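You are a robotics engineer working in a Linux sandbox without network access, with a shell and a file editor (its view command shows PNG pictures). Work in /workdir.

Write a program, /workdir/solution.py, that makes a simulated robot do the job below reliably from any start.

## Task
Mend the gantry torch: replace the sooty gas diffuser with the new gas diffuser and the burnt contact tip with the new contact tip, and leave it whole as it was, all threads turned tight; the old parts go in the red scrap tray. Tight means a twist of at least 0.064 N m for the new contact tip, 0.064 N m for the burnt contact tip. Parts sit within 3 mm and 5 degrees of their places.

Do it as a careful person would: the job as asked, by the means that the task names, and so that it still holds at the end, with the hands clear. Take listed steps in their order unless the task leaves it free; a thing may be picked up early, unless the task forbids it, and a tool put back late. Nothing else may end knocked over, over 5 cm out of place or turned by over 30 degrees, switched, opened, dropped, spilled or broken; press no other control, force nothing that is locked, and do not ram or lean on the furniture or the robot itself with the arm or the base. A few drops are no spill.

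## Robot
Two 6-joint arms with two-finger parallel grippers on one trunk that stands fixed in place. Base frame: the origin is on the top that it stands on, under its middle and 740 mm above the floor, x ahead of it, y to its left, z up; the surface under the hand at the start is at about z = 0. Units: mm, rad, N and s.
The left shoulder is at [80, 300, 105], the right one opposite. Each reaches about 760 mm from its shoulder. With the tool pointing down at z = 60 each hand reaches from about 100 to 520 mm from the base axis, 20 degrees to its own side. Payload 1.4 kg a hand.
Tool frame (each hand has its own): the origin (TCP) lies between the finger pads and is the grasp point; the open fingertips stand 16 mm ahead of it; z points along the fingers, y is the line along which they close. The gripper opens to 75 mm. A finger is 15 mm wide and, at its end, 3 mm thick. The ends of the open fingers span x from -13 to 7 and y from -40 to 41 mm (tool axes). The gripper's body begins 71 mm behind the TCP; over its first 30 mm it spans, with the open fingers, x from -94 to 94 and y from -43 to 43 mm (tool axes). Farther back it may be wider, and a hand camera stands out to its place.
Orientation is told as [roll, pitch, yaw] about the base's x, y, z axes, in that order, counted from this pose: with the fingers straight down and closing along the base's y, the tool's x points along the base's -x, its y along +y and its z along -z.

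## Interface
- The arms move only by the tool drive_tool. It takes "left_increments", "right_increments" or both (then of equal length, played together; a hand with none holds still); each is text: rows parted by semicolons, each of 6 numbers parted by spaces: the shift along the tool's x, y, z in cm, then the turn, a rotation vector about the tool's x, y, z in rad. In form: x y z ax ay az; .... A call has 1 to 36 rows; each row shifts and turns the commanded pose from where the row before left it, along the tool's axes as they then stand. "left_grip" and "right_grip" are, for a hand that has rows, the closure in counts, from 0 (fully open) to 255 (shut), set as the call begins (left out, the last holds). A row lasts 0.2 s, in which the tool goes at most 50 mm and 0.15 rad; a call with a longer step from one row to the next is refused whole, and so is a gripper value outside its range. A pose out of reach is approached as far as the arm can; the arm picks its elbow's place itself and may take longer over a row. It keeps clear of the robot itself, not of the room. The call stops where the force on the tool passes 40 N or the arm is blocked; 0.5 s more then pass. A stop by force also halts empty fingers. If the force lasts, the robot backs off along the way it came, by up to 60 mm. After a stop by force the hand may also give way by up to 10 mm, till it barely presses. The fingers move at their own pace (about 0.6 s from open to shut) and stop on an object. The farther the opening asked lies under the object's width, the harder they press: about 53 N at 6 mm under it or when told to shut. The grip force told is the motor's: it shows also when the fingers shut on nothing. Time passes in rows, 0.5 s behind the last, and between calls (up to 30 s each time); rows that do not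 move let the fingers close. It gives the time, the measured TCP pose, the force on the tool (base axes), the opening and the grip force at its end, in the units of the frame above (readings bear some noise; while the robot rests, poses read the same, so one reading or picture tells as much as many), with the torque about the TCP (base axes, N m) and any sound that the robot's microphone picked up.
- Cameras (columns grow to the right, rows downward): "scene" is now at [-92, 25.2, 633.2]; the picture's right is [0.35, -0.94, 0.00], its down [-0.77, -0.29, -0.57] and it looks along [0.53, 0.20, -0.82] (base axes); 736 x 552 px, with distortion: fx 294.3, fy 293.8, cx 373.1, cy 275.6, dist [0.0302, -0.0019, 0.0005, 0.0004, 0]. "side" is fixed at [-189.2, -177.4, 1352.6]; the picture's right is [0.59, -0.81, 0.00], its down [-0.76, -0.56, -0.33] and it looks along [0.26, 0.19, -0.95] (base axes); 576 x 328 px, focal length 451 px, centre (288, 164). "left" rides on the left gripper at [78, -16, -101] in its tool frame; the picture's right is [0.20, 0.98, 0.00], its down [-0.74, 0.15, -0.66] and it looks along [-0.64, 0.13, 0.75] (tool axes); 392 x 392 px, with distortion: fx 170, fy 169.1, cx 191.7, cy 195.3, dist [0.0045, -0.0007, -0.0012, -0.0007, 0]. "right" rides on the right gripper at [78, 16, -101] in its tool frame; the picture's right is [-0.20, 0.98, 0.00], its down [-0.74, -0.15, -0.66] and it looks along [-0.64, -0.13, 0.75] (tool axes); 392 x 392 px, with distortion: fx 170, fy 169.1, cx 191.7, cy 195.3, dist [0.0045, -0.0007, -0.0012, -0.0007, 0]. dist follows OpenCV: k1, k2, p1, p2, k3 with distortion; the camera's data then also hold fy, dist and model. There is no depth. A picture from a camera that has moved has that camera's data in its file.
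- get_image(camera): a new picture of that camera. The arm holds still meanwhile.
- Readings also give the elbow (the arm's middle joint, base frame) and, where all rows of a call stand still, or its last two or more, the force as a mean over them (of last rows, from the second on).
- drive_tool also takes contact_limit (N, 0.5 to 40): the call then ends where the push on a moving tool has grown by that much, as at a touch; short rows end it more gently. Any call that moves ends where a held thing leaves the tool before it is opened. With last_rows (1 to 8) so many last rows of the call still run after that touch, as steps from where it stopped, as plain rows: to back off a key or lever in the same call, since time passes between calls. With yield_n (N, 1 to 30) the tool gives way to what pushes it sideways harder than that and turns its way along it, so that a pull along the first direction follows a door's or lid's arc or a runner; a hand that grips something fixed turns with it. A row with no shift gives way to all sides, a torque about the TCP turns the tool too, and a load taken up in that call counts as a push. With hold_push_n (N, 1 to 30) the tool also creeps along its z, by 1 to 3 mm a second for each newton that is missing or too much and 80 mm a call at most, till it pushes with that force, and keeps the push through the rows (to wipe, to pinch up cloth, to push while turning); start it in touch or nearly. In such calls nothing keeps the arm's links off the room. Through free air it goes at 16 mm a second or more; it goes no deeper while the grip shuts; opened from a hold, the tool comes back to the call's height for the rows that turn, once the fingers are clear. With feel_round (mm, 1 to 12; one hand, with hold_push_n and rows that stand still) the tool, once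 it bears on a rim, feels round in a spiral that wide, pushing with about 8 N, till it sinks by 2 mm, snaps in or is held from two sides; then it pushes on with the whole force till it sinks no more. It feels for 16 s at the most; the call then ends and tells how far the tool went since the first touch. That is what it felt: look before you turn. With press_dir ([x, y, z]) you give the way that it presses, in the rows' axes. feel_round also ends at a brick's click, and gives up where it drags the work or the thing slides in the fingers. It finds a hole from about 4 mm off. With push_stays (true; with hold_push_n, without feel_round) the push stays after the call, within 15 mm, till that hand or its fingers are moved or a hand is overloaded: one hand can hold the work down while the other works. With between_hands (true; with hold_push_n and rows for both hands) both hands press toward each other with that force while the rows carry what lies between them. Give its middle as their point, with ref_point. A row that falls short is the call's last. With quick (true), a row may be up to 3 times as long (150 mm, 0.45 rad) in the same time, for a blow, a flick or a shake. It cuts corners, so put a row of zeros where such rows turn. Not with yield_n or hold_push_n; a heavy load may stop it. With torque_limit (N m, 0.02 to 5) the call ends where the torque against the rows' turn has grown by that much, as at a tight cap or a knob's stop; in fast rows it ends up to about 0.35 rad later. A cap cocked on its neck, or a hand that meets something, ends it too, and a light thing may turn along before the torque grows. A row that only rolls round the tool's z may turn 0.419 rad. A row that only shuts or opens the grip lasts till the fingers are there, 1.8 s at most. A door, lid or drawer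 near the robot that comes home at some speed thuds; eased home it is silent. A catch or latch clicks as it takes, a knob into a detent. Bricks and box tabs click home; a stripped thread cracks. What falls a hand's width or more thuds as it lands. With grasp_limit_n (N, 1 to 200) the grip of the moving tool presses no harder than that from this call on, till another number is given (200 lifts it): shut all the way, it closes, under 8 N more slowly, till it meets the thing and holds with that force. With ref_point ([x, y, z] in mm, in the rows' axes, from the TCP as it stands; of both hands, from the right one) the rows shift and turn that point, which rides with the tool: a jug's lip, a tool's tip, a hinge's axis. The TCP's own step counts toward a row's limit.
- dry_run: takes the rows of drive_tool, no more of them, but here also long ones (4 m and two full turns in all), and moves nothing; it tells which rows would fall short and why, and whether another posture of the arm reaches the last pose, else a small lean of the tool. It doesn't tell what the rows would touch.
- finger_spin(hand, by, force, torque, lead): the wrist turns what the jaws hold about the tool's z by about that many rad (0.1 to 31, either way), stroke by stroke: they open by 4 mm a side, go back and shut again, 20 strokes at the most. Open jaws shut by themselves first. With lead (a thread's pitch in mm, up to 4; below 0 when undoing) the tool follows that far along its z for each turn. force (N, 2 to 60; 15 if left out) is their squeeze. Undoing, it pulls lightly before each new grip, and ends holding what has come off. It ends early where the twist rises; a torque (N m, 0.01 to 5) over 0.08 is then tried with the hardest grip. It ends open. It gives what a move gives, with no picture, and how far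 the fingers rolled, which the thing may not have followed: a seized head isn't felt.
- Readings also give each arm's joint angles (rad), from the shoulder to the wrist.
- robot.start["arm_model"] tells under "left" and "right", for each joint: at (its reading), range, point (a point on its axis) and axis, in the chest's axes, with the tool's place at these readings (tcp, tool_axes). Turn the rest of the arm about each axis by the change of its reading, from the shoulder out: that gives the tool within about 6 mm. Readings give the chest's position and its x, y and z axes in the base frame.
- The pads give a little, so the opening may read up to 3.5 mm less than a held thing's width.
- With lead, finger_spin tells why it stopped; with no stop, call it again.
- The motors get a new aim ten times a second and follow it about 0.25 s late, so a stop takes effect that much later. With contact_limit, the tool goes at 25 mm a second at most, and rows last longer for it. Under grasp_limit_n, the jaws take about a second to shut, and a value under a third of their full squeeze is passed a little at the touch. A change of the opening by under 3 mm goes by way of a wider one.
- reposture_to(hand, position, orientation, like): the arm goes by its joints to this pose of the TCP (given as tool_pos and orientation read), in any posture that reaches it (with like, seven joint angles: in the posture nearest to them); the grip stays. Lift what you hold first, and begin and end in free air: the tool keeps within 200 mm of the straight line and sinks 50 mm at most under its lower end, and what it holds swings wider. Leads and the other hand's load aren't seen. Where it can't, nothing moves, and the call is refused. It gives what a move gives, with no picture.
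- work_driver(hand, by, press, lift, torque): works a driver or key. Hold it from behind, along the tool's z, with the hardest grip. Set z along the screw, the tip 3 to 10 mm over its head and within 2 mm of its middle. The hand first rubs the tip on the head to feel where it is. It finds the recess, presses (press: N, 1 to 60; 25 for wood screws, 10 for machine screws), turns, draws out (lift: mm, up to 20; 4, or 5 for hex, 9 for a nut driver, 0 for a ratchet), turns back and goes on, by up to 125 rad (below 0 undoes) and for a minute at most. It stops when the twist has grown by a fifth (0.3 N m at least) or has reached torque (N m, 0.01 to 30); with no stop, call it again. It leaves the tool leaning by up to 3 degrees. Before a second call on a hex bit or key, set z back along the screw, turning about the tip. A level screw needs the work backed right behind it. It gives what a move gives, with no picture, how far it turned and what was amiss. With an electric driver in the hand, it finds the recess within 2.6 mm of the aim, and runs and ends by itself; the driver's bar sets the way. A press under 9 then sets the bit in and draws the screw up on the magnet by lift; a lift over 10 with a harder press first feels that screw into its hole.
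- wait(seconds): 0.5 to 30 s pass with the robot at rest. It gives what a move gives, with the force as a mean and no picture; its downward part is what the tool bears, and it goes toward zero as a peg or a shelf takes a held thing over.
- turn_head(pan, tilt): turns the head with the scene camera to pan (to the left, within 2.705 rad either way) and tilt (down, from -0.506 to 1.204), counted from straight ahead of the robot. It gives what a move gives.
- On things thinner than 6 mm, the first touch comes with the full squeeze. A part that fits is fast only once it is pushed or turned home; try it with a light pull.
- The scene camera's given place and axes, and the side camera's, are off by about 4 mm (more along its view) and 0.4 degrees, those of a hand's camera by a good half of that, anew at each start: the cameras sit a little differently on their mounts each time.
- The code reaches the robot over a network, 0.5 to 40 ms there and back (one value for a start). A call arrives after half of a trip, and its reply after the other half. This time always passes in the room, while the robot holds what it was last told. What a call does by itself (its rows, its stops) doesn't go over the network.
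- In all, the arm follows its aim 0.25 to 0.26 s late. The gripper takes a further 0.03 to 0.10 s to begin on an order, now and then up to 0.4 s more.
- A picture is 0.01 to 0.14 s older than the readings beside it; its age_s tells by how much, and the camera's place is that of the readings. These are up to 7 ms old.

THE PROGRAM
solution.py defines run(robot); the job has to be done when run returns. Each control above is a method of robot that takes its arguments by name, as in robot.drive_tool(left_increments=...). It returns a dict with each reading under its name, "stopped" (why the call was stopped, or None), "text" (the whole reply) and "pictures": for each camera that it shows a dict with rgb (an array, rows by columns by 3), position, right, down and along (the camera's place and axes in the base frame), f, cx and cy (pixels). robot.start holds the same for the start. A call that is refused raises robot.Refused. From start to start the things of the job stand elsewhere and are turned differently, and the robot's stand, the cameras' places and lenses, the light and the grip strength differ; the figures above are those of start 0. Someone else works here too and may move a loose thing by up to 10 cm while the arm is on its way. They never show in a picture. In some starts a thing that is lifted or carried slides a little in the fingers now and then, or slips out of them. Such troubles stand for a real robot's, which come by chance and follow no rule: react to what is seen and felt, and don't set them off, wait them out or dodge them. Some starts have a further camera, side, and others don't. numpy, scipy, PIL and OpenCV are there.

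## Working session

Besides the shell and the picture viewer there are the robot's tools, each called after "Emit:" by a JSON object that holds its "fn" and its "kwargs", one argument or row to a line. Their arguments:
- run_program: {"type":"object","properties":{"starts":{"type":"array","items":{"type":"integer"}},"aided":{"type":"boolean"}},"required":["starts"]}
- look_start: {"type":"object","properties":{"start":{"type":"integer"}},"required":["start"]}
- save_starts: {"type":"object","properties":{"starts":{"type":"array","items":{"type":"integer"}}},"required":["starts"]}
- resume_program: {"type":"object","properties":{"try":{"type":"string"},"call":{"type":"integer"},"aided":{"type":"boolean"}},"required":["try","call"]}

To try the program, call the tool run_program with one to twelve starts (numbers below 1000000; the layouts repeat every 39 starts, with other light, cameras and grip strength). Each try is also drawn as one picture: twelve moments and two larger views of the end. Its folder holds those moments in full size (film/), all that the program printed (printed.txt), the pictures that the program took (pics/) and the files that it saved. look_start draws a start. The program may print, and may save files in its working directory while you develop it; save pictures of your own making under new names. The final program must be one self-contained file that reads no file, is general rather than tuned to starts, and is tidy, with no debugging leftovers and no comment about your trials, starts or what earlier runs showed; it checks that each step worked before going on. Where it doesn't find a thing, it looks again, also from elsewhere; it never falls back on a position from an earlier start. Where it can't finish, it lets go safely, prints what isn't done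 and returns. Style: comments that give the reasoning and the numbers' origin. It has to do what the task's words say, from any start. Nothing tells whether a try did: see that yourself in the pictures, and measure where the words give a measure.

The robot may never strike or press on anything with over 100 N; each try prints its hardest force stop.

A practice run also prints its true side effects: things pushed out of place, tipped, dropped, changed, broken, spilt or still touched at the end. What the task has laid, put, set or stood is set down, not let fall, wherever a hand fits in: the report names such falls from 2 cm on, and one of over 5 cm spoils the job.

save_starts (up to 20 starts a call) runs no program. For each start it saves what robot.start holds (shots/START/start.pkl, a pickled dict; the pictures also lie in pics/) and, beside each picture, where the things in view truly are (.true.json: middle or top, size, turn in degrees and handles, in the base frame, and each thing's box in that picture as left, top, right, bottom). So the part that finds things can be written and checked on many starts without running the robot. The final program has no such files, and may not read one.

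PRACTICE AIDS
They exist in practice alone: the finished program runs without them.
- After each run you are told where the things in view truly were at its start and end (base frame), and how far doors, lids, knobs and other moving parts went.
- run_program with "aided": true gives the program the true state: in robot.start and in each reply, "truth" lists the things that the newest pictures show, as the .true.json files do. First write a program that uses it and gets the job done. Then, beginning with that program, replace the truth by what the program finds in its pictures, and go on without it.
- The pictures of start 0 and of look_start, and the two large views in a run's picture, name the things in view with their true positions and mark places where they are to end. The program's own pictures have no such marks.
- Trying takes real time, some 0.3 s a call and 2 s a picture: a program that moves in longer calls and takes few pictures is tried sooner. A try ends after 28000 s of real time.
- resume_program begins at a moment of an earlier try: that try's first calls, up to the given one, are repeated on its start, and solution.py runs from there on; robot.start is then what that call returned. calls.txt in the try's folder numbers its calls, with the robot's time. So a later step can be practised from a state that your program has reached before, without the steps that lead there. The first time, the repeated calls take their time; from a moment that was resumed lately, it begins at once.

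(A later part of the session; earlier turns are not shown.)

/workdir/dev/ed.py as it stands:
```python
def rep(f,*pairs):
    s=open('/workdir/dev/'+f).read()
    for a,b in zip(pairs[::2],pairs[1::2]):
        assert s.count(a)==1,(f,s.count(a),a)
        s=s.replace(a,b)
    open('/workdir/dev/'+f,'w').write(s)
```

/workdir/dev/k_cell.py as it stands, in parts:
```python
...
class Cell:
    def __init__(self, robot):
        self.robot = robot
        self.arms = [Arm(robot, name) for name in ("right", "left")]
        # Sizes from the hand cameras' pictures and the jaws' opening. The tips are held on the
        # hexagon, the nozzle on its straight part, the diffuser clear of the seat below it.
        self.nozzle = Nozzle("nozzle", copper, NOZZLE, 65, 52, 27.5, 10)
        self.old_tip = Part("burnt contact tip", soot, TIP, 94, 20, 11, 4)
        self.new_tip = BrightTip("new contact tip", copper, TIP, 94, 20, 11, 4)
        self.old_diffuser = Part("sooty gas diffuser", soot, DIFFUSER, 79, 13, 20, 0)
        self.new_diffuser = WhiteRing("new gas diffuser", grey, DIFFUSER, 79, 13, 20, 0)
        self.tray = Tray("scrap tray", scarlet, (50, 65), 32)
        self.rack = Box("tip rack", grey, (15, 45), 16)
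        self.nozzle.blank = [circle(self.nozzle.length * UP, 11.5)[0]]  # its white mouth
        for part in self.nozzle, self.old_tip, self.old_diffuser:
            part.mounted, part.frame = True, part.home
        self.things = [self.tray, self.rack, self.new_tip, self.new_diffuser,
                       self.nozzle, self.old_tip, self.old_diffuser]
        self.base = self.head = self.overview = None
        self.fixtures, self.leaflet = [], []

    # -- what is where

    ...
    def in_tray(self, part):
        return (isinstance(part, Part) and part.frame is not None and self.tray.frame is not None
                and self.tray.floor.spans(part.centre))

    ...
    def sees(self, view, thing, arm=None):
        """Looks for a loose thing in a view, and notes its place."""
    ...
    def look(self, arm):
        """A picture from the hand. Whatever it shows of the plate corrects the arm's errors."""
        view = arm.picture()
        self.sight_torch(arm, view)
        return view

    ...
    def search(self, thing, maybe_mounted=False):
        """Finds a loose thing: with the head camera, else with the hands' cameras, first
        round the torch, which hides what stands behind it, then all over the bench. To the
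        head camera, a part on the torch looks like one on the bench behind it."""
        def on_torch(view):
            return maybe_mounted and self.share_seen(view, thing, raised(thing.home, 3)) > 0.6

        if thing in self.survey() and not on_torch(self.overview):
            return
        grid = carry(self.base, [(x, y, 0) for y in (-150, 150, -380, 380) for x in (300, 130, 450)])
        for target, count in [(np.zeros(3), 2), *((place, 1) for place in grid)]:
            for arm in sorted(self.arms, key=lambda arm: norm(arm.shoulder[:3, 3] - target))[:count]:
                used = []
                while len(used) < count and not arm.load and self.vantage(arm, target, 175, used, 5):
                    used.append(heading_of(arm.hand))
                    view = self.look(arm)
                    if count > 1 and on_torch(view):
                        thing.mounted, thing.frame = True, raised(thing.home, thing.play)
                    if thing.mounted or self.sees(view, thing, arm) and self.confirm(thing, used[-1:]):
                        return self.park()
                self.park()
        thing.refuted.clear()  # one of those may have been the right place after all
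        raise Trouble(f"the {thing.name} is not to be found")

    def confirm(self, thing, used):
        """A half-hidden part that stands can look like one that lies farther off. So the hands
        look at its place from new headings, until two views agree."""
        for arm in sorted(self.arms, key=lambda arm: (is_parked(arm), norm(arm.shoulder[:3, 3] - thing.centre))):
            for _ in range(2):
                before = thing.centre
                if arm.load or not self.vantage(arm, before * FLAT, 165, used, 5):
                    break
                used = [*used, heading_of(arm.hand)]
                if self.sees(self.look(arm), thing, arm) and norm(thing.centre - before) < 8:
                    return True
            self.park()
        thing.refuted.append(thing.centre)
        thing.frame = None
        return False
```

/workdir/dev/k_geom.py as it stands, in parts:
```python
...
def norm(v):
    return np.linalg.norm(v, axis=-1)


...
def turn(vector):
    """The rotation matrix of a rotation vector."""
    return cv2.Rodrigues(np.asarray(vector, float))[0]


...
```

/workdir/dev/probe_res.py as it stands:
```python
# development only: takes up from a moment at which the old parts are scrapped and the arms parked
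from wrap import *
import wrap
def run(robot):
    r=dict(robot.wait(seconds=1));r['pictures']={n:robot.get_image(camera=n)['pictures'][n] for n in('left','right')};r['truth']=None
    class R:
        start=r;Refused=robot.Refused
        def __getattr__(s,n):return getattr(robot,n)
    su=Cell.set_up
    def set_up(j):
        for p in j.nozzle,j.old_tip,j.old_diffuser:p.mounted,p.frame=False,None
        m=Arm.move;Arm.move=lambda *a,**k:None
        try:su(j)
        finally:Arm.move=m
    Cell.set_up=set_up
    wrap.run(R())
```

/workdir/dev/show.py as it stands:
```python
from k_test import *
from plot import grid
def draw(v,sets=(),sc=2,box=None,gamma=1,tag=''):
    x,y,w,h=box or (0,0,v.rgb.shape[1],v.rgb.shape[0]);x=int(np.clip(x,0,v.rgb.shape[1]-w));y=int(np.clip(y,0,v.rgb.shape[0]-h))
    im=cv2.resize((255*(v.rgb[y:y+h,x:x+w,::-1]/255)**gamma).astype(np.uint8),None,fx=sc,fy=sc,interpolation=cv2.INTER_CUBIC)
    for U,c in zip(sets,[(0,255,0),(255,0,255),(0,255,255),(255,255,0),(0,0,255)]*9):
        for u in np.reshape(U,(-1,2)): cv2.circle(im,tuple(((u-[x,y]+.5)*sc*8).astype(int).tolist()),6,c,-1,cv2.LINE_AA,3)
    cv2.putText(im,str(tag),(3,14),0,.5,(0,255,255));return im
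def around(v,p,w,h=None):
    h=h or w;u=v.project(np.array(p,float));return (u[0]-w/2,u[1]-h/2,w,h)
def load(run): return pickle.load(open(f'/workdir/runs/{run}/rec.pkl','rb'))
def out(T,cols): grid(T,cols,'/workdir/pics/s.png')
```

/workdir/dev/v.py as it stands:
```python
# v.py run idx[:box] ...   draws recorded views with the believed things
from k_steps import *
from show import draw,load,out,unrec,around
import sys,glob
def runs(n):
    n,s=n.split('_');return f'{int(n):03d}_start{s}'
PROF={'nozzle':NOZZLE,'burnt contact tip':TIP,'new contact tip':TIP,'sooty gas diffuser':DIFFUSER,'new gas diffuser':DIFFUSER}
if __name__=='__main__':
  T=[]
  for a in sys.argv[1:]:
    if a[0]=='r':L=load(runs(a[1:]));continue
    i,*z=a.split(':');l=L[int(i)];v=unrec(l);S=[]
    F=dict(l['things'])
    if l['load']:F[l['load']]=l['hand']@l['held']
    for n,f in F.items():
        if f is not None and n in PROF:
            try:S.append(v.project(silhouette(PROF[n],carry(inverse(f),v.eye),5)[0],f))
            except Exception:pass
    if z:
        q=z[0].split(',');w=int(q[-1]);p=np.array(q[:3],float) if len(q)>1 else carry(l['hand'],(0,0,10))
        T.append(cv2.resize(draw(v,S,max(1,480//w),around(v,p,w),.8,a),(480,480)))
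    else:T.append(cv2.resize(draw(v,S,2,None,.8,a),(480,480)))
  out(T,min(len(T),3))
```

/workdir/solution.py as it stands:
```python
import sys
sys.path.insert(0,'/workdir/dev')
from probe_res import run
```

```bash
cd /workdir/dev; grep sight_torch ../runs/062_start160/log.txt | head -3; grep -n "FULL_OPENING" k_vis.py; sed -i 's/^        finally:Arm.move=m$/        finally:Arm.move=m\n        for a in j.arms:a.jaws(75)/' probe_res.py
```

```text
   9  472 sight_torch #1 True r [-36.3   7.3 208.8] h45 l0.26 o38.0 sd0.9
  12  477 sight_torch #2 True r [  6.9  34.  176.9] h104 l0.32 o38.0 sd0.5
  16  487 sight_torch #3 True r [-49.9  69.4 150.8] h-14 l0.32 o38.0 sd0.3
172:FULL_OPENING = 75.0
192:        corners = (FINGER_OUTLINE + LEFTWARD * FULL_OPENING / 2) * [1, side, 1]
```

Emit:
{"fn": "resume_program", "kwargs": {
  "try": "056_start160",
  "call": 233,
  "aided": true
}}

```text
start 160: the program ran to its end; ended at 1383 s after 503 calls; force stops 0; side effects: none; picture: runs/063_start160/film.png
truly, at the start (base frame, mm): new gas diffuser middle [200.0, -356.0, 10.0], turned -46.0 degrees; new contact tip middle [169.0, -131.0, 6.0], turned -56.0 degrees; long copper nozzle middle [280.0, -140.0, 103.0], turned -90.0 degrees; scrap top [270.0, 160.0, 4.0], turned -90.0 degrees; red scrap tray middle [270.0, 160.0, 16.0], turned -90.0 degrees; leaflet middle [464.0, -97.0, 133.0], turned -94.0 degrees
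truly, at the end (base frame, mm): new gas diffuser middle [131.0, -393.0, 10.0], turned -42.0 degrees; new contact tip middle [169.0, -131.0, 6.0], turned -56.0 degrees; long copper nozzle middle [154.0, 25.0, 38.0], turned -91.0 degrees; sooty gas diffuser middle [269.0, 156.0, 14.0], turned -60.0 degrees; burnt contact tip middle [269.0, 128.0, 27.0], turned 0.0 degrees; scrap top [270.0, 160.0, 4.0], turned -90.0 degrees; red scrap tray middle [270.0, 160.0, 16.0], turned -90.0 degrees; leaflet middle [464.0, -97.0, 133.0], turned -94.0 degrees
Trouble in the step 'find the torch, the tray and the new parts': the new gas diffuser is not to be found
Trouble in the step 'find the torch, the tray and the new parts': the new gas diffuser is not to be found
Trouble in the step 'find the torch, the tray and the new parts': the new gas diffuser is not to be found
Trouble in the step 'find the torch, the tray and the new parts': the new gas diffuser is not to be found
Trouble in the step 'find the torch, the tray and the new parts': the new gas diffuser is not to be found
Trouble in the step 'find the torch, the tray and the new parts': the new gas diffuser is not to be found
Not done: find the torch, the tray and the new parts; take the nozzle off; put the burnt contact tip in the scrap tray; put the sooty gas diffuser in the scrap tray; fit the new gas diffuser; screw the new contact tip in tight; put the nozzle back on; check the scrap and take the hands clear
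calls 500 pics 109 time 1382.8 cpu 31
```

```bash
cd /workdir/dev; cp solution_v4.py ../solution.py; grep -v "sees \(scrap\|tip rack\|burnt\|sooty\|nozzle\|new contact\)" ../runs/063_start160/log.txt | cut -c1-150 | awk '/dry:/{n++;next}{if(n)print "   dry x" n; n=0; print}' | head -70
```

```text
   0    0 prepare ========
   6  465 sees new gas diffuser NO (true [-143.7 -250.4   10. ])
   6  465 survey #0
  11  474 sight_torch #1 True r [-37.2   8.4 208.9] h46 l0.27 o75.2 sd0.8
  14  479 sight_torch #2 True r [ 10.6  33.5 177.2] h104 l0.32 o75.2 sd0.4
  18  490 sight_torch #3 True r [-50.8  69.4 150.9] h-14 l0.32 o75.2 sd0.3
  23  503 sight_torch #4 True l [-85.9 161.1 218.6] h-60 l0.50 o74.9 sd1.0
  26  508 sight_torch #5 True l [-98.3  81.6 175.2] h-15 l0.44 o74.9 sd0.4
  30  517 sight_torch #6 True l [ 21.4 133.3 149.7] h-104 l0.45 o74.9 sd0.3
  30  517 search new gas diffuser
  33  523 sees new gas diffuser NO (true [-143.7 -250.4   10. ])
  33  523 survey #7
  36  530 sight_torch #8 True r [-60.  -37.5 176.4] h29 l0.32 o75.2 sd0.4
  36  530 sees new gas diffuser NO (true [-143.7 -250.4   10. ])
  39  535 sight_torch #9 True r [ -1.3 -24.9 172.7] h89 l0.32 o75.2 sd0.3
  39  535 sees new gas diffuser NO (true [-143.7 -250.4   10. ])
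  44  548 sight_torch #10 True l [-56.2  87.2 172.4] h-60 l0.44 o74.9 sd0.3
  44  548 sees new gas diffuser NO (true [-143.7 -250.4   10. ])
  47  553 sight_torch #11 True l [ 41.3 144.5 176.3] h-104 l0.60 o74.9 sd0.3
  47  553 sees new gas diffuser NO (true [-143.7 -250.4   10. ])
  52  565 sight_torch #12 True r [-36.2 -40.7 174.3] h29 l0.32 o75.2 sd0.3
  52  565 sees new gas diffuser NO (true [-143.7 -250.4   10. ])
  57  578 sight_torch #13 True r [-157.9  -30.8  176.5] h60 l0.33 o75.2 sd0.5
  57  578 sees new gas diffuser NO (true [-143.7 -250.4   10. ])
  62  590 sight_torch #14 True r [ 72.5 -34.9 167.9] h15 l0.43 o75.2 sd0.3
  62  590 sees new gas diffuser NO (true [-143.7 -250.4   10. ])
  67  601 sight_torch #15 True l [-39.3 326.2 172.2] h-31 l0.31 o74.9 sd0.5
  67  601 sees new gas diffuser NO (true [-143.7 -250.4   10. ])
  72  613 sight_torch #16 True l [-145.1  283.2  175.1] h-62 l0.32 o74.9 sd0.5
  72  613 sees new gas diffuser NO (true [-143.7 -250.4   10. ])
  77  624 sight_torch #17 False l [106.3 310.7 175.4] h-15 l0.32 o74.9 sd1.4
  77  624 sees new gas diffuser NO (true [-143.7 -250.4   10. ])
  82  632 sight_torch #18 False r [ -41.3 -219.6  176.8] h-15 l0.33 o75.2 sd1.7
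  82  632 sees new gas diffuser NO (true [-143.7 -250.4   10. ])
  87  637 sight_torch #19 False r [-146.6 -231.7  141.4] h-44 l0.34 o75.2 sd2.3
  87  637 sees new gas diffuser NO (true [-143.7 -250.4   10. ])
  92  644 sight_torch #20 False r [ 107.1 -255.2  176.4] h15 l0.32 o75.2 sd1.5
  92  644 sees new gas diffuser NO (true [-143.7 -250.4   10. ])
  97  650 sight_torch #21 False l [-44.8 504.8 175.2] h15 l0.31 o74.9 sd2.4
  97  650 sees new gas diffuser NO (true [-143.7 -250.4   10. ])
 102  655 sight_torch #22 False l [-127.5  538.1  142.1] h44 l0.32 o74.9 sd3.3
 102  655 sees new gas diffuser NO (true [-143.7 -250.4   10. ])
 107  661 sight_torch #23 False l [105.8 502.8 174.7] h14 l0.32 o74.9 sd2.3
 107  661 sees new gas diffuser NO (true [-143.7 -250.4   10. ])
 109  664 TROUBLE the new gas diffuser is not to be found
 109  664 recover ========
 110  666 prepare ========
 110  666 search new gas diffuser
 111  666 sees new gas diffuser NO (true [-143.7 -250.4   10. ])
 111  666 survey #24
 114  673 sight_torch #25 True r [-59.4 -35.2 174.4] h30 l0.32 o75.2 sd0.3
 114  673 sees new gas diffuser NO (true [-143.7 -250.4   10. ])
 117  679 sight_torch #26 True r [  0.2 -27.7 173.7] h89 l0.31 o75.2 sd0.3
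 117  679 sees new gas diffuser NO (true [-143.7 -250.4   10. ])
 122  691 sight_torch #27 True l [-55.6  87.7 175.4] h-60 l0.45 o74.9 sd0.2
 122  691 sees new gas diffuser NO (true [-143.7 -250.4   10. ])
 125  696 sight_torch #28 True l [ 38.  144.  176.9] h-104 l0.60 o74.9 sd0.3
 125  696 sees new gas diffuser NO (true [-143.7 -250.4   10. ])
 130  708 sight_torch #29 True r [-37.2 -40.7 173.9] h30 l0.31 o75.2 sd0.3
 130  708 sees new gas diffuser NO (true [-143.7 -250.4   10. ])
 135  721 sight_torch #30 True r [-156.8  -29.3  175.5] h59 l0.33 o75.2 sd0.4
 135  721 sees new gas diffuser NO (true [-143.7 -250.4   10. ])
 140  733 sight_torch #31 True r [ 74.7 -33.  174.7] h15 l0.44 o75.2 sd0.3
 140  733 sees new gas diffuser NO (true [-143.7 -250.4   10. ])
 145  744 sight_torch #32 True l [-37.  324.7 173. ] h-31 l0.31 o74.9 sd0.4
 145  744 sees new gas diffuser NO (true [-143.7 -250.4   10. ])
 150  756 sight_torch #33 True l [-144.6  282.3  174.2] h-61 l0.32 o74.9 sd0.5
 150  756 sees new gas diffuser NO (true [-143.7 -250.4   10. ])
 155  767 sight_torch #34 False l [106.9 310.5 175. ] h-15 l0.32 o74.9 sd1.3
 155  767 sees new gas diffuser NO (true [-143.7 -250.4   10. ])
```

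```bash
cd /workdir/dev; python3 v.py r63_160 7 18 19 18:-144,-250,10,80 19:-144,-250,10,80 20; sed -n 1,192p k_find.py; sed -n 256,346p k_find.py
```

```text
from k_room import *

# ---------------------------------------------------------------------------
# Finding things: by their colour against the bench's wood, then by their outline
# ---------------------------------------------------------------------------


def disc(radius):
    return cv2.getStructuringElement(cv2.MORPH_ELLIPSE, (2 * radius + 1,) * 2)


def ramp(values, nought, one):
    return np.clip((values - nought) / (one - nought), 0, 1)


def tones(view):
    """Each pixel's redness, coolness and lightness, as logarithms relative to the wood.
    That takes out the light's and the camera's colour cast. The wood's grain stays within
    0.05, 0.1 and 0.3 of zero."""
    red, green, blue = np.moveaxis(view.rgb, -1, 0)
    usual = np.median(view.rgb[(red > 1.35 * blue) & (red < 1.55 * green) & (red > 60)], 0)
    red, green, blue = np.moveaxis(np.log((view.rgb + 4) / (usual + 4)), -1, 0)
    return red - green, blue - red, (red + green + blue) / 3


# Each ramp is centred on a pixel that is half wood. Copper has a redness of 0.3 to 0.55,
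# the tray of 0.9 and more; white and grey have a coolness near 0.45, the plate of 1.4.
def copper(redness, coolness, lightness):
    return ramp(redness, 0.06, 0.2) * ramp(redness, 0.85, 0.7)


def mirroring(redness, coolness, lightness):
    """Copper that mirrors the ceiling is hardly redder than the wood, but warmer by 0.2 and more."""
    return ramp(redness - coolness, 0.1, 0.24) * ramp(redness, 0.02, 0.07) * ramp(redness, 0.85, 0.7)


def scarlet(redness, coolness, lightness):
    return ramp(redness, 0.2, 0.6)


def grey(redness, coolness, lightness):
    return ramp(coolness, 0.1, 0.26) * ramp(coolness, 1.0, 0.8)


def soot(redness, coolness, lightness):
    """Dark in the red channel, which holds even where the tray tints a part."""
    return ramp(lightness + (redness - coolness) / 3, -0.5, -0.9) * ramp(coolness, 1.0, 0.8)


def wood(redness, coolness, lightness):
    return (abs(redness) < 0.12) & (abs(coolness) < 0.2)


def painted(view, pieces, corner=(0, 0), shape=None, fine=1):
    """How much of each pixel (in a window) the hulls of some point sets (world frame) cover."""
    shape = shape or view.rgb.shape[:2]
    canvas = np.zeros((shape[0] * fine, shape[1] * fine), np.uint8)
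    for points in pieces:
        points = points[(points - view.eye) @ view.frame[:3, 2] > 15]
        if len(points) > 2:
            pixels = ((view.project(points) - corner + 0.5) * fine - 0.5) * 16
            cv2.fillConvexPoly(canvas, cv2.convexHull(pixels.round().astype(np.int32)), 255, shift=4)
    return cv2.resize(canvas, shape[::-1], interpolation=cv2.INTER_AREA) / 255


def clear_of(view, pieces):
    """The pixels that the hulls of some point sets leave free, with a pixel to spare."""
    return 1 - cv2.dilate(painted(view, pieces), disc(1))


def centroid(weights):
    moments = cv2.moments(weights.astype(np.float32))
    return np.array([moments["m10"], moments["m01"]]) / (moments["m00"] + 1e-9)


def with_gleam(likeness, shades, radius):
    """Adds the pale gleam along a lying copper part: light pixels in a gap under twice the radius."""
    _, coolness, lightness = shades
    gleam = ramp(lightness, 0.0, 0.1) * ramp(coolness, 0.3, 0.2)
    return np.maximum(likeness, gleam * cv2.morphologyEx(likeness.astype(np.float32), cv2.MORPH_CLOSE, disc(radius)))


def filled(blob):
    return cv2.fillConvexPoly(blob.copy(), cv2.convexHull(np.argwhere(blob > 0.5)[:, ::-1].astype(np.int32)), 1.0)


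STEEP_SIGHT = 0.4  # sine; along a flatter line of sight, 1 mm in height is over 2 mm in distance


class Thing:
    """Something that lies loose on the bench. Its frame has the origin at its foot."""

    def __init__(self, name, tone, pieces, postures):
        self.name, self.tone, self.pieces, self.postures = name, tone, pieces, postures
        self.middle = UP * np.vstack(pieces)[:, 2].max() / 2
        self.frame, self.votes, self.mounted = None, 0, False
        self.refuted = []  # places where it seemed to be, but a close look showed nothing
        self.floors = [BENCH]  # what it may rest on, from the highest down
        self.blank = []  # faces of another colour, which count neither for nor against it

    @property
    def centre(self):
        return carry(self.frame, self.middle)

    def likeness(self, view, shown):
        return self.tone(*tones(view))

    def laid(self, posture, view, pixel):
        """The thing in a posture with its middle at a pixel, on the highest floor that is there."""
        middle = carry(posture, self.middle)
        for floor in self.floors:
            place = view.on_level(pixel, middle[2] + floor.high)
            if floor.spans(place):
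                break
        return pose(place - middle) @ posture

    def overlap(self, view, posture, blob, shown, corner, rounds):
        """Slides the thing's outline onto a blob; gives its frame and their overlap (0 to 1)."""
        pixel = corner + centroid(blob)
        for _ in range(rounds):
            frame = self.laid(posture, view, pixel)
            whole = painted(view, [carry(frame, piece) for piece in self.pieces], corner, blob.shape, 3)
            counted = 1 - painted(view, [carry(frame, face) for face in self.blank if frame[2, 2] > 0.7], corner, blob.shape)
            cover, seen = whole * shown * counted, blob * counted
            if cover.sum() <= 0.3 * whole.sum():
                return frame, 0.0
            pixel = pixel + centroid(seen) - centroid(cover)
        overlap = np.minimum(cover, seen).sum() / np.maximum(cover, seen).sum()
        return self.laid(posture, view, pixel), overlap * (0.8 + 0.2 * (whole * shown).sum() / whole.sum())

    def find(self, view, shown, possible):
        """Looks for the thing among the `shown` pixels, at places for which possible(place) holds.

        In one view a standing part can look like a lying one; so the overlaps of all
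        postures add up over the views in which the thing has stayed in its place."""
        likeness = cv2.morphologyEx(self.likeness(view, shown).astype(np.float32), cv2.MORPH_OPEN, disc(1)) * shown
        count, labels, stats, middles = cv2.connectedComponentsWithStats((likeness > 0.5).astype(np.uint8))
        best = 0.62, None, None  # a round blob overlaps a tip's outline by about a half
        for label in 1 + np.flatnonzero(stats[1:, cv2.CC_STAT_AREA] > 20):
            frame = self.laid(self.postures[0], view, middles[label])
            place = carry(frame, self.middle)
            if view.ray(middles[label])[2] > -0.2 or not possible(place):
                continue
            x, y, width, height, area = stats[label]
            border = max(width, height) // 2 + 4
            corner = np.maximum([x - border, y - border], 0)
            window = np.s_[corner[1]:y + height + border, corner[0]:x + width + border]
            blob = likeness[window] * cv2.dilate((labels[window] == label).astype(np.uint8), np.ones((3, 3)))
            size = painted(view, [carry(frame, piece) for piece in self.pieces], corner, blob.shape).sum()
            if not 0.25 * size < area < 3.5 * size:
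                continue
            votes = np.array([self.overlap(view, p, blob, shown[window], corner, 2)[1] for p in self.postures])
            shift = np.nan if self.frame is None else norm((place - self.centre)[:2])
            stayed, strayed = shift < 30, shift > 140  # someone may move a thing by 100 mm
            votes = votes + 0.5 * stayed * self.votes
            frame, overlap = self.overlap(view, self.postures[votes.argmax()], blob, shown[window], corner, 5)
            overlap += 0.08 * stayed - 0.15 * strayed
            overlap -= 0.12 * sum(norm((place - wrong)[:2]) < 20 for wrong in self.refuted)
            best = max(best, (overlap, frame, votes), key=lambda entry: entry[0])
        if best[1] is not None:
            self.fit = best[0]  # dev
            self.frame, self.votes = best[1:]
        return best[1] is not None


class Box(Thing):
    def __init__(self, name, tone, half, height):
        self.half, self.height = np.array(half, float), height
        super().__init__(name, tone, [Solid(pose(), 0, height, half).outline()],
                         [spun(pose(), np.zeros(3), a) for a in np.radians(np.arange(0, 180, 4))])

    def overlap(self, view, posture, blob, shown, corner, rounds):
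        """Labels and holes leave gaps in a box's blob; its hull has none."""
        return super().overlap(view, posture, filled(blob) * shown, shown, corner, rounds)

    def solids(self):
        return [Solid(self.frame, 0, self.height, self.half, 1.0)]


class Tray(Box):
    FLOOR = 4.0

    def solids(self):
        """Four walls of 3 mm."""
        return [Solid(self.frame @ pose(np.r_[(self.half - 1.5) * way, 0]), 0, self.height,
                      self.half * (1 - abs(way)), 2.5)
                for way in np.array([(1, 0), (-1, 0), (0, 1), (0, -1)])]

    @property
    def floor(self):
        return Solid(self.frame, 0, self.FLOOR, self.half)


class Nozzle(Part):
    """Lying, the nozzle mirrors the ceiling all along its back."""

    def likeness(self, view, shown):
        shades = tones(view)
        return with_gleam(np.maximum(self.tone(*shades), mirroring(*shades)), shades, 7)

    def overlap(self, view, posture, blob, shown, corner, rounds):
        return super().overlap(view, posture, filled(blob) * shown, shown, corner, rounds)


class WhiteRing(Part):
    """The new diffuser. Its outline is much the same standing or lying and its wall takes on
    the wood's tint, but standing it shows a white rim round a dark bore of 14 mm."""

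    def overlap(self, view, posture, blob, shown, corner, rounds):
        frame, overlap = super().overlap(view, posture, blob, shown, corner, rounds)
        if posture[2, 2] < 0.5:
            lit = view.colour(view.project([carry(frame, self.middle) + 8 * UP])).mean() > view.rgb[::4, ::4].mean()
            return frame, 0.8 * overlap * lit
        place = carry(frame, self.middle)
        if unit(view.eye - place)[2] < STEEP_SIGHT and self.frame is not None and norm(place - self.centre) < 20:
            return frame, overlap  # the rim is seen edge-on, so the outline in the known place has to do
        shifts = np.mgrid[-7:7.1:0.5, -7:7.1:0.5, :1].reshape(3, -1, 1).transpose(1, 2, 0)
        bore, rim, beyond = [
            np.log(view.colour(view.project(circle(self.length * UP, r, 16)[0] + shifts, frame)).mean(-1) + 4)
            for r in (5.2, 8.5, 11.8)]
        best = np.argmax((2 * rim - bore - beyond).mean(1))
        contrast = np.percentile(rim[best] - np.maximum(bore[best], beyond[best]), 30)
        return frame @ pose(shifts[best, 0]), 0.95 * ramp(contrast, -0.1, 0.25) * (overlap > 0.4)


TIP = [(0, 3), (7, 3), (7, 6), (28, 6), (28, 5.2), (45, 3)]  # thread, hexagon, cone
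DIFFUSER = [(0, 10), (20, 10)]
NOZZLE = [(0, 12.75), (1, 13.75), (57, 13.75), (76, 10.5)]


def find_torch(view):
    """The torch's frame in the frame of a view from the head, or None.

    The plate is the blue patch of its size; the fit of its edges, washers and nozzle tells
    which end is which."""
    blue = cv2.morphologyEx(is_blue(view.rgb).astype(np.uint8), cv2.MORPH_CLOSE, np.ones((5, 5)))
    count, labels, stats, _ = cv2.connectedComponentsWithStats(blue)
    doubt = np.diag(np.array([15, 15, 4, 0.007, 0.007, 0.06]) ** 2)  # the camera's errors, as told
    best = 70, None
    for label in 1 + np.flatnonzero(stats[1:, cv2.CC_STAT_AREA] > 500):
        pixels = np.argwhere(labels == label)[:, ::-1]
        middle, sides, degrees = cv2.minAreaRect(view.on_level(pixels, PLATE_TOP)[:, :2].astype(np.float32))
        if abs(max(sides) - 215) > 30 or abs(min(sides) - 100) > 30:
            continue
        for angle in np.radians(degrees + 90 * (sides[0] > sides[1]) + np.array([0, 180])):
            torch = pose((*middle, 0), turn(UP * angle)) @ pose(-65 * LEFTWARD)

            def edges(frame, reach):
                return joined([plate_edges(view, frame, reach, lambda p: in_torch(p, 141)),
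                               turned_edges(view, frame, reach, [(z + 65, r) for z, r in NOZZLE],
                                            lambda p: p[..., 2] < 0)])

            step, _, agreeing = match(view, edges, torch, doubt, (5, 4, 3, 2.5))
            best = max(best, (agreeing, torch @ nudge(step)), key=lambda entry: entry[0])
    return best[1]


LEAFLET_WIDTH, LEAFLET_HEIGHT, LEAFLET_LEAN, LEAFLET_LIP = 420, 282, 0.35, 4.5


def find_leaflet(view, possible):
    """The standing leaflet as a solid, from the straight line where its paper meets the wood."""
    redness, coolness, lightness = tones(view)
    paper = (coolness > 0.2) & (lightness > 0.1)
    bench = (abs(redness) < 0.1) & (abs(coolness) < 0.15)
    rows, columns = np.nonzero(paper[:-4] & ~paper[1:-3] & bench[4:])
    points = view.on_level(np.c_[columns, rows + 0.5], 0)
    points = points[[possible(point) for point in points]]
    best = 60, None, None  # its lower edge is some 150 pixels long, the rack's 40
    for angle in np.radians(np.arange(-60, 60, 0.5)):
        depths = points @ turn(UP * angle)[:, 0]
        on_line = abs(depths - depths[:, None]) < 3
        row = on_line[on_line.sum(1).argmax()]
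        best = max(best, (row.sum(), angle, points[row]), key=lambda entry: entry[0])
    if best[1] is None:
        return []
    rotation = turn(UP * best[1])
    depths, across, _ = (best[2] @ rotation).T
    across = across[abs(across - np.median(across)) < 0.65 * LEAFLET_WIDTH]
    frame = pose(rotation @ [depths.mean() - LEAFLET_LIP, (across.min() + across.max()) / 2, 0],
                 rotation @ turn(LEFTWARD * LEAFLET_LEAN))
    half_width = LEAFLET_WIDTH - min(np.ptp(across), LEAFLET_WIDTH) / 2  # allows for a hidden end
    return [Solid(frame @ pose(80 * AHEAD), -10, LEAFLET_HEIGHT + 6, (80, half_width), 6)]
```

View /workdir/pics/s.png

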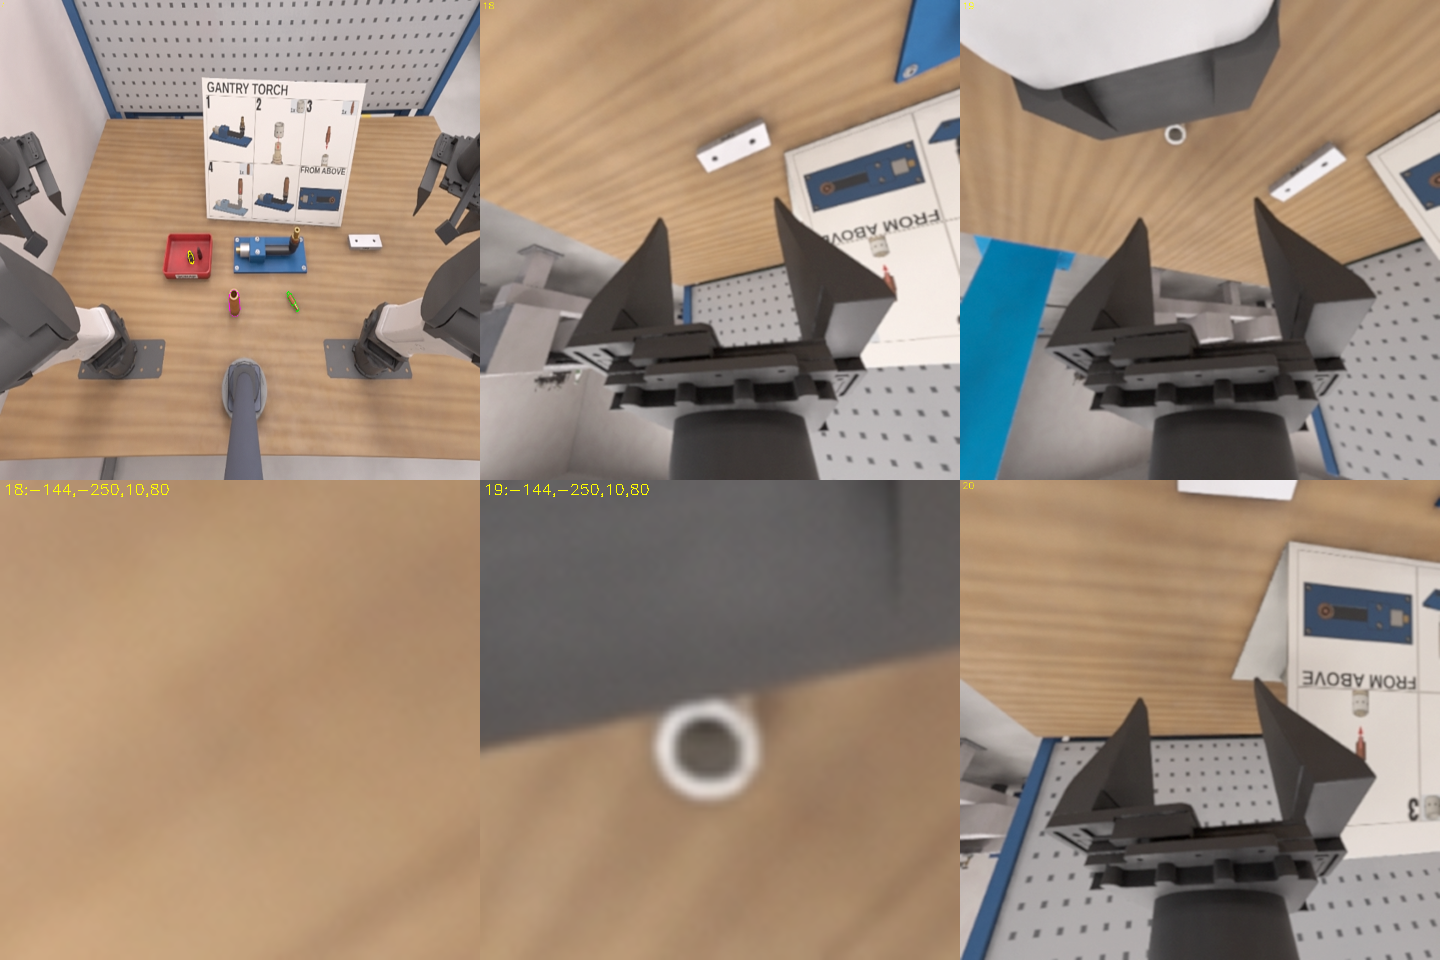

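```bash
cd /workdir/dev && cat > e.py <<'EOF'
from ed import rep
rep('k_cell.py','''        self.fixtures, self.leaflet = [], []
''','''        self.fixtures, self.leaflet = [], []
        self.vain_searches = 0
''','''        for target, count in [(np.zeros(3), 2), *((place, 1) for place in grid)]:
''','''        # Each search in vain shifts the next one's viewpoints another way, by a third of the grid's step.
        aside = 60 * bool(self.vain_searches) * turn(UP * 2.4 * (self.vain_searches - 1))[:, 0]
        for target, count in [(aside, 2), *((place + aside, 1) for place in grid)]:
''','''        thing.refuted.clear()  # one''','''        self.vain_searches += 1
        thing.refuted.clear()  # one''')
EOF
python3 e.py; printf "import sys\nsys.path.insert(0,'/workdir/dev')\nfrom probe_res import run\n" > ../solution.py
```

```text
(no output)
```

Emit:
{"fn": "resume_program", "kwargs": {
  "try": "056_start160",
  "call": 233,
  "aided": true
}}

```text
start 160: the program ran to its end; ended at 2715 s after 1215 calls; force stops 0; side effects: none; picture: runs/064_start160/film.png
truly, at the start (base frame, mm): new gas diffuser middle [200.0, -356.0, 10.0], turned -46.0 degrees; new contact tip middle [169.0, -131.0, 6.0], turned -56.0 degrees; long copper nozzle middle [280.0, -140.0, 103.0], turned -90.0 degrees; scrap top [270.0, 160.0, 4.0], turned -90.0 degrees; red scrap tray middle [270.0, 160.0, 16.0], turned -90.0 degrees; leaflet middle [464.0, -97.0, 133.0], turned -94.0 degrees
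truly, at the end (base frame, mm): new gas diffuser middle [280.0, -140.0, 89.0], turned 4.0 degrees; new contact tip middle [280.0, -140.0, 117.0], turned -150.0 degrees; long copper nozzle middle [280.0, -140.0, 103.0], turned -90.0 degrees; sooty gas diffuser middle [269.0, 156.0, 14.0], turned -60.0 degrees; burnt contact tip middle [269.0, 128.0, 27.0], turned 0.0 degrees; scrap top [270.0, 160.0, 4.0], turned -90.0 degrees; red scrap tray middle [270.0, 160.0, 16.0], turned -90.0 degrees; leaflet middle [464.0, -97.0, 133.0], turned -94.0 degrees
Trouble in the step 'find the torch, the tray and the new parts': the new gas diffuser is not to be found
Trouble in the step 'put the sooty gas diffuser in the scrap tray': the sooty gas diffuser is not to be found
Trouble in the step 'put the sooty gas diffuser in the scrap tray': the sooty gas diffuser is not to be found
The torch is mended.
calls 1212 pics 208 time 2714.4 cpu 66
```

```bash
cd /workdir/dev; cp solution_v4.py ../solution.py; grep -v "sight_torch\| NO \|swing_back\|survey" ../runs/064_start160/log.txt | cut -c1-150 | awk '/dry:/{n++;next}{if(n)print "   dry x" n; n=0; print}' | grep -v "sees \(scrap\|tip rack\|new contact\|nozzle\)" | head -90
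```

```text
   0    0 prepare ========
   6  465 sees burnt contact tip [-18.1 291.8  26.5] up fit0.65 err [-11.7  21.1  -0.5]
  30  517 search new gas diffuser
  33  523 sees burnt contact tip [-18.1 291.8  26.5] up fit0.73 err [-11.7  21.1  -0.5]
 109  665 TROUBLE the new gas diffuser is not to be found
 109  665 recover ========
 110  667 prepare ========
 110  667 search new gas diffuser
 111  667 sees burnt contact tip [-18.1 291.9  26.5] up fit0.73 err [-11.7  21.1  -0.5]
 122  690 sees new gas diffuser [-149.6 -255.    10. ] up fit0.63 err [-5.9 -4.5  0. ]
 127  702 sees new gas diffuser [-148.4 -253.7   10. ] up fit1.03 err [-4.7 -3.2  0. ]
 129  706 take_nozzle_off ========
 130  706 sees burnt contact tip [-18.  291.8  26.5] up fit0.73 err [-11.6  21.1  -0.5]
 130  706 scrap ======== burnt contact tip
 131  706 sees burnt contact tip [-18.  291.8  26.5] up fit0.73 err [-11.6  21.1  -0.5]
 131  706 scrap ======== sooty gas diffuser
 131  706 search sooty gas diffuser
 132  706 sees burnt contact tip [-18.2 291.8  26.5] up fit0.73 err [-11.8  21.1  -0.5]
 135  713 sees sooty gas diffuser [ -7.6 296.4  14. ] lying80 fit0.72 err [-1.2 -2.3 -0. ]
 141  720 sees sooty gas diffuser [ -5.4 279.5  14. ] lying70 fit0.72 err [  1.  -19.3   0. ]
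 146  733 sees sooty gas diffuser [-13.  294.1  14. ] lying70 fit0.72 err [-6.5 -4.6  0. ]
 162  766 sees sooty gas diffuser [ -3.6 281.8  14. ] lying59 fit0.66 err [  2.8 -17.    0. ]
 241  916 TROUBLE the sooty gas diffuser is not to be found
 242  916 sees burnt contact tip [-18.1 291.8  26.5] up fit0.73 err [-11.7  21.1  -0.5]
 245  926 approach nozzle cost0 op45 arc0 l [-127.8  169.9  134.1] h-74 l0.28 o46.0
 251  934 shut_on l [-126.7  168.5   60. ] h-74 l0.28 o26.8 F[-0.4  0.1 -1.1]
 252  937 lift l [-126.8  172.3  126.5] h-74 l0.25 o26.8
 255  943 measure_load [-0.2  0.2  0.8  0.3  0.1 -0. ] 85 -> err [-5.1 -3.5  0.2]
 255  943 bring l [123.6 347.2 133.5] h-73 l0.26 o26.8 goal [124.5 342.9   0. ]
 257  948 let_go l [123.  347.2  59.9] h-74 l0.28 o26.8 foot [123.4 344.2   0.6] F[1.2 0.  4.1]
 260  953 search sooty gas diffuser
 263  958 sees burnt contact tip [-18.1 291.8  26.5] up fit0.73 err [-11.7  21.1  -0.5]
 266  966 sees sooty gas diffuser [  2.9 298.   14. ] up fit0.86 err [ 9.3 -0.7  0. ]
 272  974 sees sooty gas diffuser [ -8.7 281.8  14. ] up fit0.66 err [ -2.3 -17.    0. ]
 299 1038 sees sooty gas diffuser [ -5.  294.8  14. ] lying70 fit0.65 err [ 1.5 -4.   0. ]
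 341 1131 sees sooty gas diffuser [-13.2 263.5  14. ] lying20 fit0.64 err [ -6.8 -35.2   0. ]
 347 1139 sees sooty gas diffuser [98.5 44.9 10. ] lying90 fit0.65 err [ 104.9 -253.8   -4. ]
 387 1197 TROUBLE the sooty gas diffuser is not to be found
 387 1197 recover ========
 388 1199 scrap ======== sooty gas diffuser
 388 1199 search sooty gas diffuser
 389 1199 sees burnt contact tip [-18.2 291.8  26.5] up fit0.73 err [-11.8  21.1  -0.5]
 392 1204 sees sooty gas diffuser [ -4.6 299.   14. ] lying70 fit0.82 err [1.8 0.3 0. ]
 398 1213 sees sooty gas diffuser [ -5.6 274.5  14. ] up fit0.65 err [  0.9 -24.2   0. ]
 406 1231 sees sooty gas diffuser [-11.9 295.8  14. ] up fit0.77 err [-5.5 -2.9  0. ]
 429 1283 sees sooty gas diffuser [ -3.3 296.9  14. ] lying70 fit0.68 err [ 3.2 -1.8 -0. ]
 442 1311 sees sooty gas diffuser [ -4.4 264.5  14. ] lying110 fit0.67 err [  2.  -34.2   0. ]
 445 1317 sees sooty gas diffuser [-15.  275.4  14. ] lying100 fit0.66 err [ -8.6 -23.4   0. ]
 497 1404 TROUBLE the sooty gas diffuser is not to be found
 498 1404 sees burnt contact tip [-18.1 291.8  26.5] up fit0.73 err [-11.7  21.1  -0.5]
 501 1411 approach nozzle cost0 op45 arc0 l [121.3 348.4 136.1] h-60 l0.28 o45.9
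 511 1426 shut_on l [122.7 347.6  58.5] h-60 l0.28 o27.7 F[-1.4 -0.4  0.1]
 512 1428 lift l [121.2 348.2 123.8] h-60 l0.26 o27.7
 515 1434 measure_load [-0.4  0.4 -0.2  0.3  0.1 -0. ] 90 -> err [-4.  -3.  -0.1]
 515 1434 bring l [-127.7  147.8  126.7] h-60 l0.25 o27.7 goal [-125.2  142.6    0. ]
 517 1439 let_go l [-128.7  149.2   58.5] h-59 l0.26 o27.7 foot [-127.5  147.2   -0.3] F[ 1.1 -2.9  3.1]
 520 1444 search sooty gas diffuser
 523 1452 sees burnt contact tip [-18.2 291.8  26.5] up fit0.72 err [-11.8  21.1  -0.5]
 526 1458 sees sooty gas diffuser [ -8.8 294.5  14. ] lying70 fit0.74 err [-2.4 -4.2  0. ]
 532 1466 sees sooty gas diffuser [ -8.5 282.5  14. ] lying90 fit0.70 err [ -2.  -16.2   0. ]
 559 1531 sees sooty gas diffuser [ -8.1 292.   14. ] up fit0.63 err [-1.7 -6.8  0. ]
 562 1535 sees sooty gas diffuser [-198.   576.3   10. ] lying140 fit0.64 err [-191.5  277.6   -4. ]
 576 1567 sees sooty gas diffuser [ -2.8 296.1  14. ] lying150 fit0.66 err [ 3.6 -2.6  0. ]
 589 1596 sees sooty gas diffuser [ -4.2 264.7  14. ] lying110 fit0.66 err [  2.2 -34.   -0. ]
 644 1686 TROUBLE the sooty gas diffuser is not to be found
 644 1686 recover ========
 645 1688 scrap ======== sooty gas diffuser
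 645 1688 search sooty gas diffuser
 646 1688 sees burnt contact tip [-18.1 291.8  26.5] up fit0.73 err [-11.7  21.1  -0.5]
 649 1695 sees sooty gas diffuser [  5.7 297.2  14. ] up fit0.89 err [12.1 -1.5  0. ]
 655 1704 sees sooty gas diffuser [ -8.9 284.2  14. ] lying90 fit0.72 err [ -2.5 -14.5   0. ]
 682 1767 sees sooty gas diffuser [ -2.7 302.   14. ] lying70 fit0.69 err [3.7 3.3 0. ]
 688 1776 sees sooty gas diffuser [ -8.2 283.4  14. ] lying80 fit0.62 err [ -1.7 -15.3   0. ]
 757 1904 TROUBLE the sooty gas diffuser is not to be found
 758 1904 sees burnt contact tip [-18.  291.8  26.5] up fit0.74 err [-11.6  21.1  -0.5]
 761 1914 approach nozzle cost0 op45 arc0 l [-129.9  155.9  132.9] h-75 l0.28 o45.6
 771 1929 shut_on l [-128.9  151.1   59.3] h-75 l0.28 o26.8 F[ 0.   0.4 -0.4]
 772 1932 lift l [-127.   153.7  128.4] h-74 l0.26 o26.8
 775 1938 measure_load [-0.2  0.1  0.   0.1  0.1 -0. ] 86 -> err [-4.2 -3.3  0.7]
 775 1938 bring l [124.7 348.5 129. ] h-74 l0.26 o26.8 goal [124.5 342.9   0. ]
 777 1942 let_go l [122.  347.7  60.1] h-75 l0.27 o26.8 foot [122.1 344.8   0.7] F[ 1.9 -0.1  4.7]
 780 1948 search sooty gas diffuser
 783 1953 sees burnt contact tip [-18.1 291.8  26.5] up fit0.73 err [-11.7  21.1  -0.5]
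 786 1958 sees sooty gas diffuser [ -6.8 299.1  14. ] lying80 fit0.79 err [-0.4  0.4  0. ]
 789 1962 sees sooty gas diffuser [-10.3 283.6  14. ] up fit0.63 err [ -3.8 -15.1   0. ]
 792 1966 sees sooty gas diffuser [ -5.1 279.4  14. ] up fit0.74 err [  1.4 -19.3   0. ]
 794 1973 fit_diffuser ========
 795 1973 sees burnt contact tip [-18.3 293.   26.5] up fit0.79 err [-11.9  22.3  -0.5]
   dry x47
 845 1982 approach new gas diffuser cost59 op38 arc0 r [-150.6 -255.9   94. ] h0 l0.14 o38.1
```

```bash
cd /workdir/dev; cat > e.py <<'EOF'
from ed import rep
rep('k_cell.py','''        look at its place from new headings, until two views agree."""''','''        look at its place from new headings, until two views agree, or both have it in the tray."""''',
'''                before = thing.centre
''','''                before, scrapped = thing.centre, self.in_tray(thing)
''','''                if self.sees(self.look(arm), thing, arm) and norm(thing.centre - before) < 8:
''','''                seen = self.sees(self.look(arm), thing, arm)
                if seen and (norm(thing.centre - before) < 8 or scrapped and self.in_tray(thing)):
''')
EOF
python3 e.py; sed -n '/fit_diffuser ==/,/fit_tip ==/p' ../runs/064_start160/log.txt | cut -c1-170 | awk '/dry:/{n++;next}{if(n)print "   dry x" n; n=0; print}'; printf "import sys\nsys.path.insert(0,'/workdir/dev')\nfrom probe_fuzz import run\n" > ../solution.py
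```

```text
 794 1973 fit_diffuser ========
 795 1973 sees scrap tray [ -7.9 300.4  16. ] up fit1.03 err [-2.4 -2.3  0. ]
 795 1973 sees tip rack [  30.9 -220.4    8. ] up fit1.01 err False
 795 1973 sees new contact tip [-110.2    8.5    5.5] lying-149 fit0.90 err [-4.1 -3.1 -0.5]
 795 1973 sees new gas diffuser NO (true [-143.7 -250.4   10. ])
 795 1973 sees nozzle [122.1 344.1  38. ] up fit0.96 err [-5.4 -2.9  0. ]
 795 1973 sees burnt contact tip [-18.3 293.   26.5] up fit0.79 err [-11.9  22.3  -0.5]
 795 1973 sees sooty gas diffuser NO (true [ -6.4 298.7  14. ])
 795 1973 survey #179
   dry x47
 845 1982 approach new gas diffuser cost59 op38 arc0 r [-150.6 -255.9   94. ] h0 l0.14 o38.1
 846 1982 sight_torch #180 False r [-150.6 -255.9   94. ] h0 l0.14 o38.1 sd0.8
 846 1982 sees new gas diffuser [-148.2 -253.    10. ] up fit1.03 err [-4.4 -2.5  0. ]
 848 1985 sight_torch #181 False r [-152.4 -253.1   45.4] h0 l0.14 o38.1 sd0.8
 848 1985 sees new gas diffuser [-148.  -253.4   10. ] up fit1.03 err [-4.3 -3.   0. ]
 852 1992 shut_on r [-150.7 -254.1   20.5] h0 l0.15 o19.0 F[-0.5  1.2  0.9]
 853 1995 lift r [-150.  -255.8   95.7] h0 l0.15 o19.0
 856 2002 sight_torch #182 True r [ -4.   -2.2 150.6] h45 l0.16 o19.0 sd0.2 load err [-5.  -2.  -0.9]
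 856 2002 measure_load [-0.  -0.3  1.  -0.  -0.  -0. ] 23 -> err [-4.8 -2.3  0.1]
 856 2002 bring r [ -4.   -2.2 150.6] h45 l0.16 o19.0 goal [ 0.  0. 79.]
 858 2004 sight_torch #183 True r [ -5.5  -4.1 131.7] h45 l0.15 o19.0 sd0.2 load err [-4.4 -2.3  0.1]
 863 2012 foot_height [ -1.9  -0.2 101.2] F[3.  1.9 6.5]
 863 2012 foot_height [ -1.9  -0.2 101.2] F[3.  1.9 6.5]
 863 2012 foot_height [ -1.8  -0.2 101. ] F[3.  1.9 6.5]
 867 2019 foot_height [-0.2  0.6 94.9] F[0.8 0.4 0. ]
 867 2019 foot_height [-0.2  0.6 94.9] F[0.8 0.4 0. ]
 868 2021 foot_height [ 0.3 -0.  79.3] F[ 0.8 -1.   2.1]
 868 2021 let_go r [-2.2 -1.9 99. ] h44 l0.16 o19.0 foot [ 0.3 -0.  79.3] F[ 0.8 -1.   2.1]
 872 2026 sight_torch #184 True r [ -2.5  -2.5 154.2] h45 l0.16 o32.6 sd0.2
 872 2026 check_on_torch 0.70
 872 2026 fit_tip ========
```

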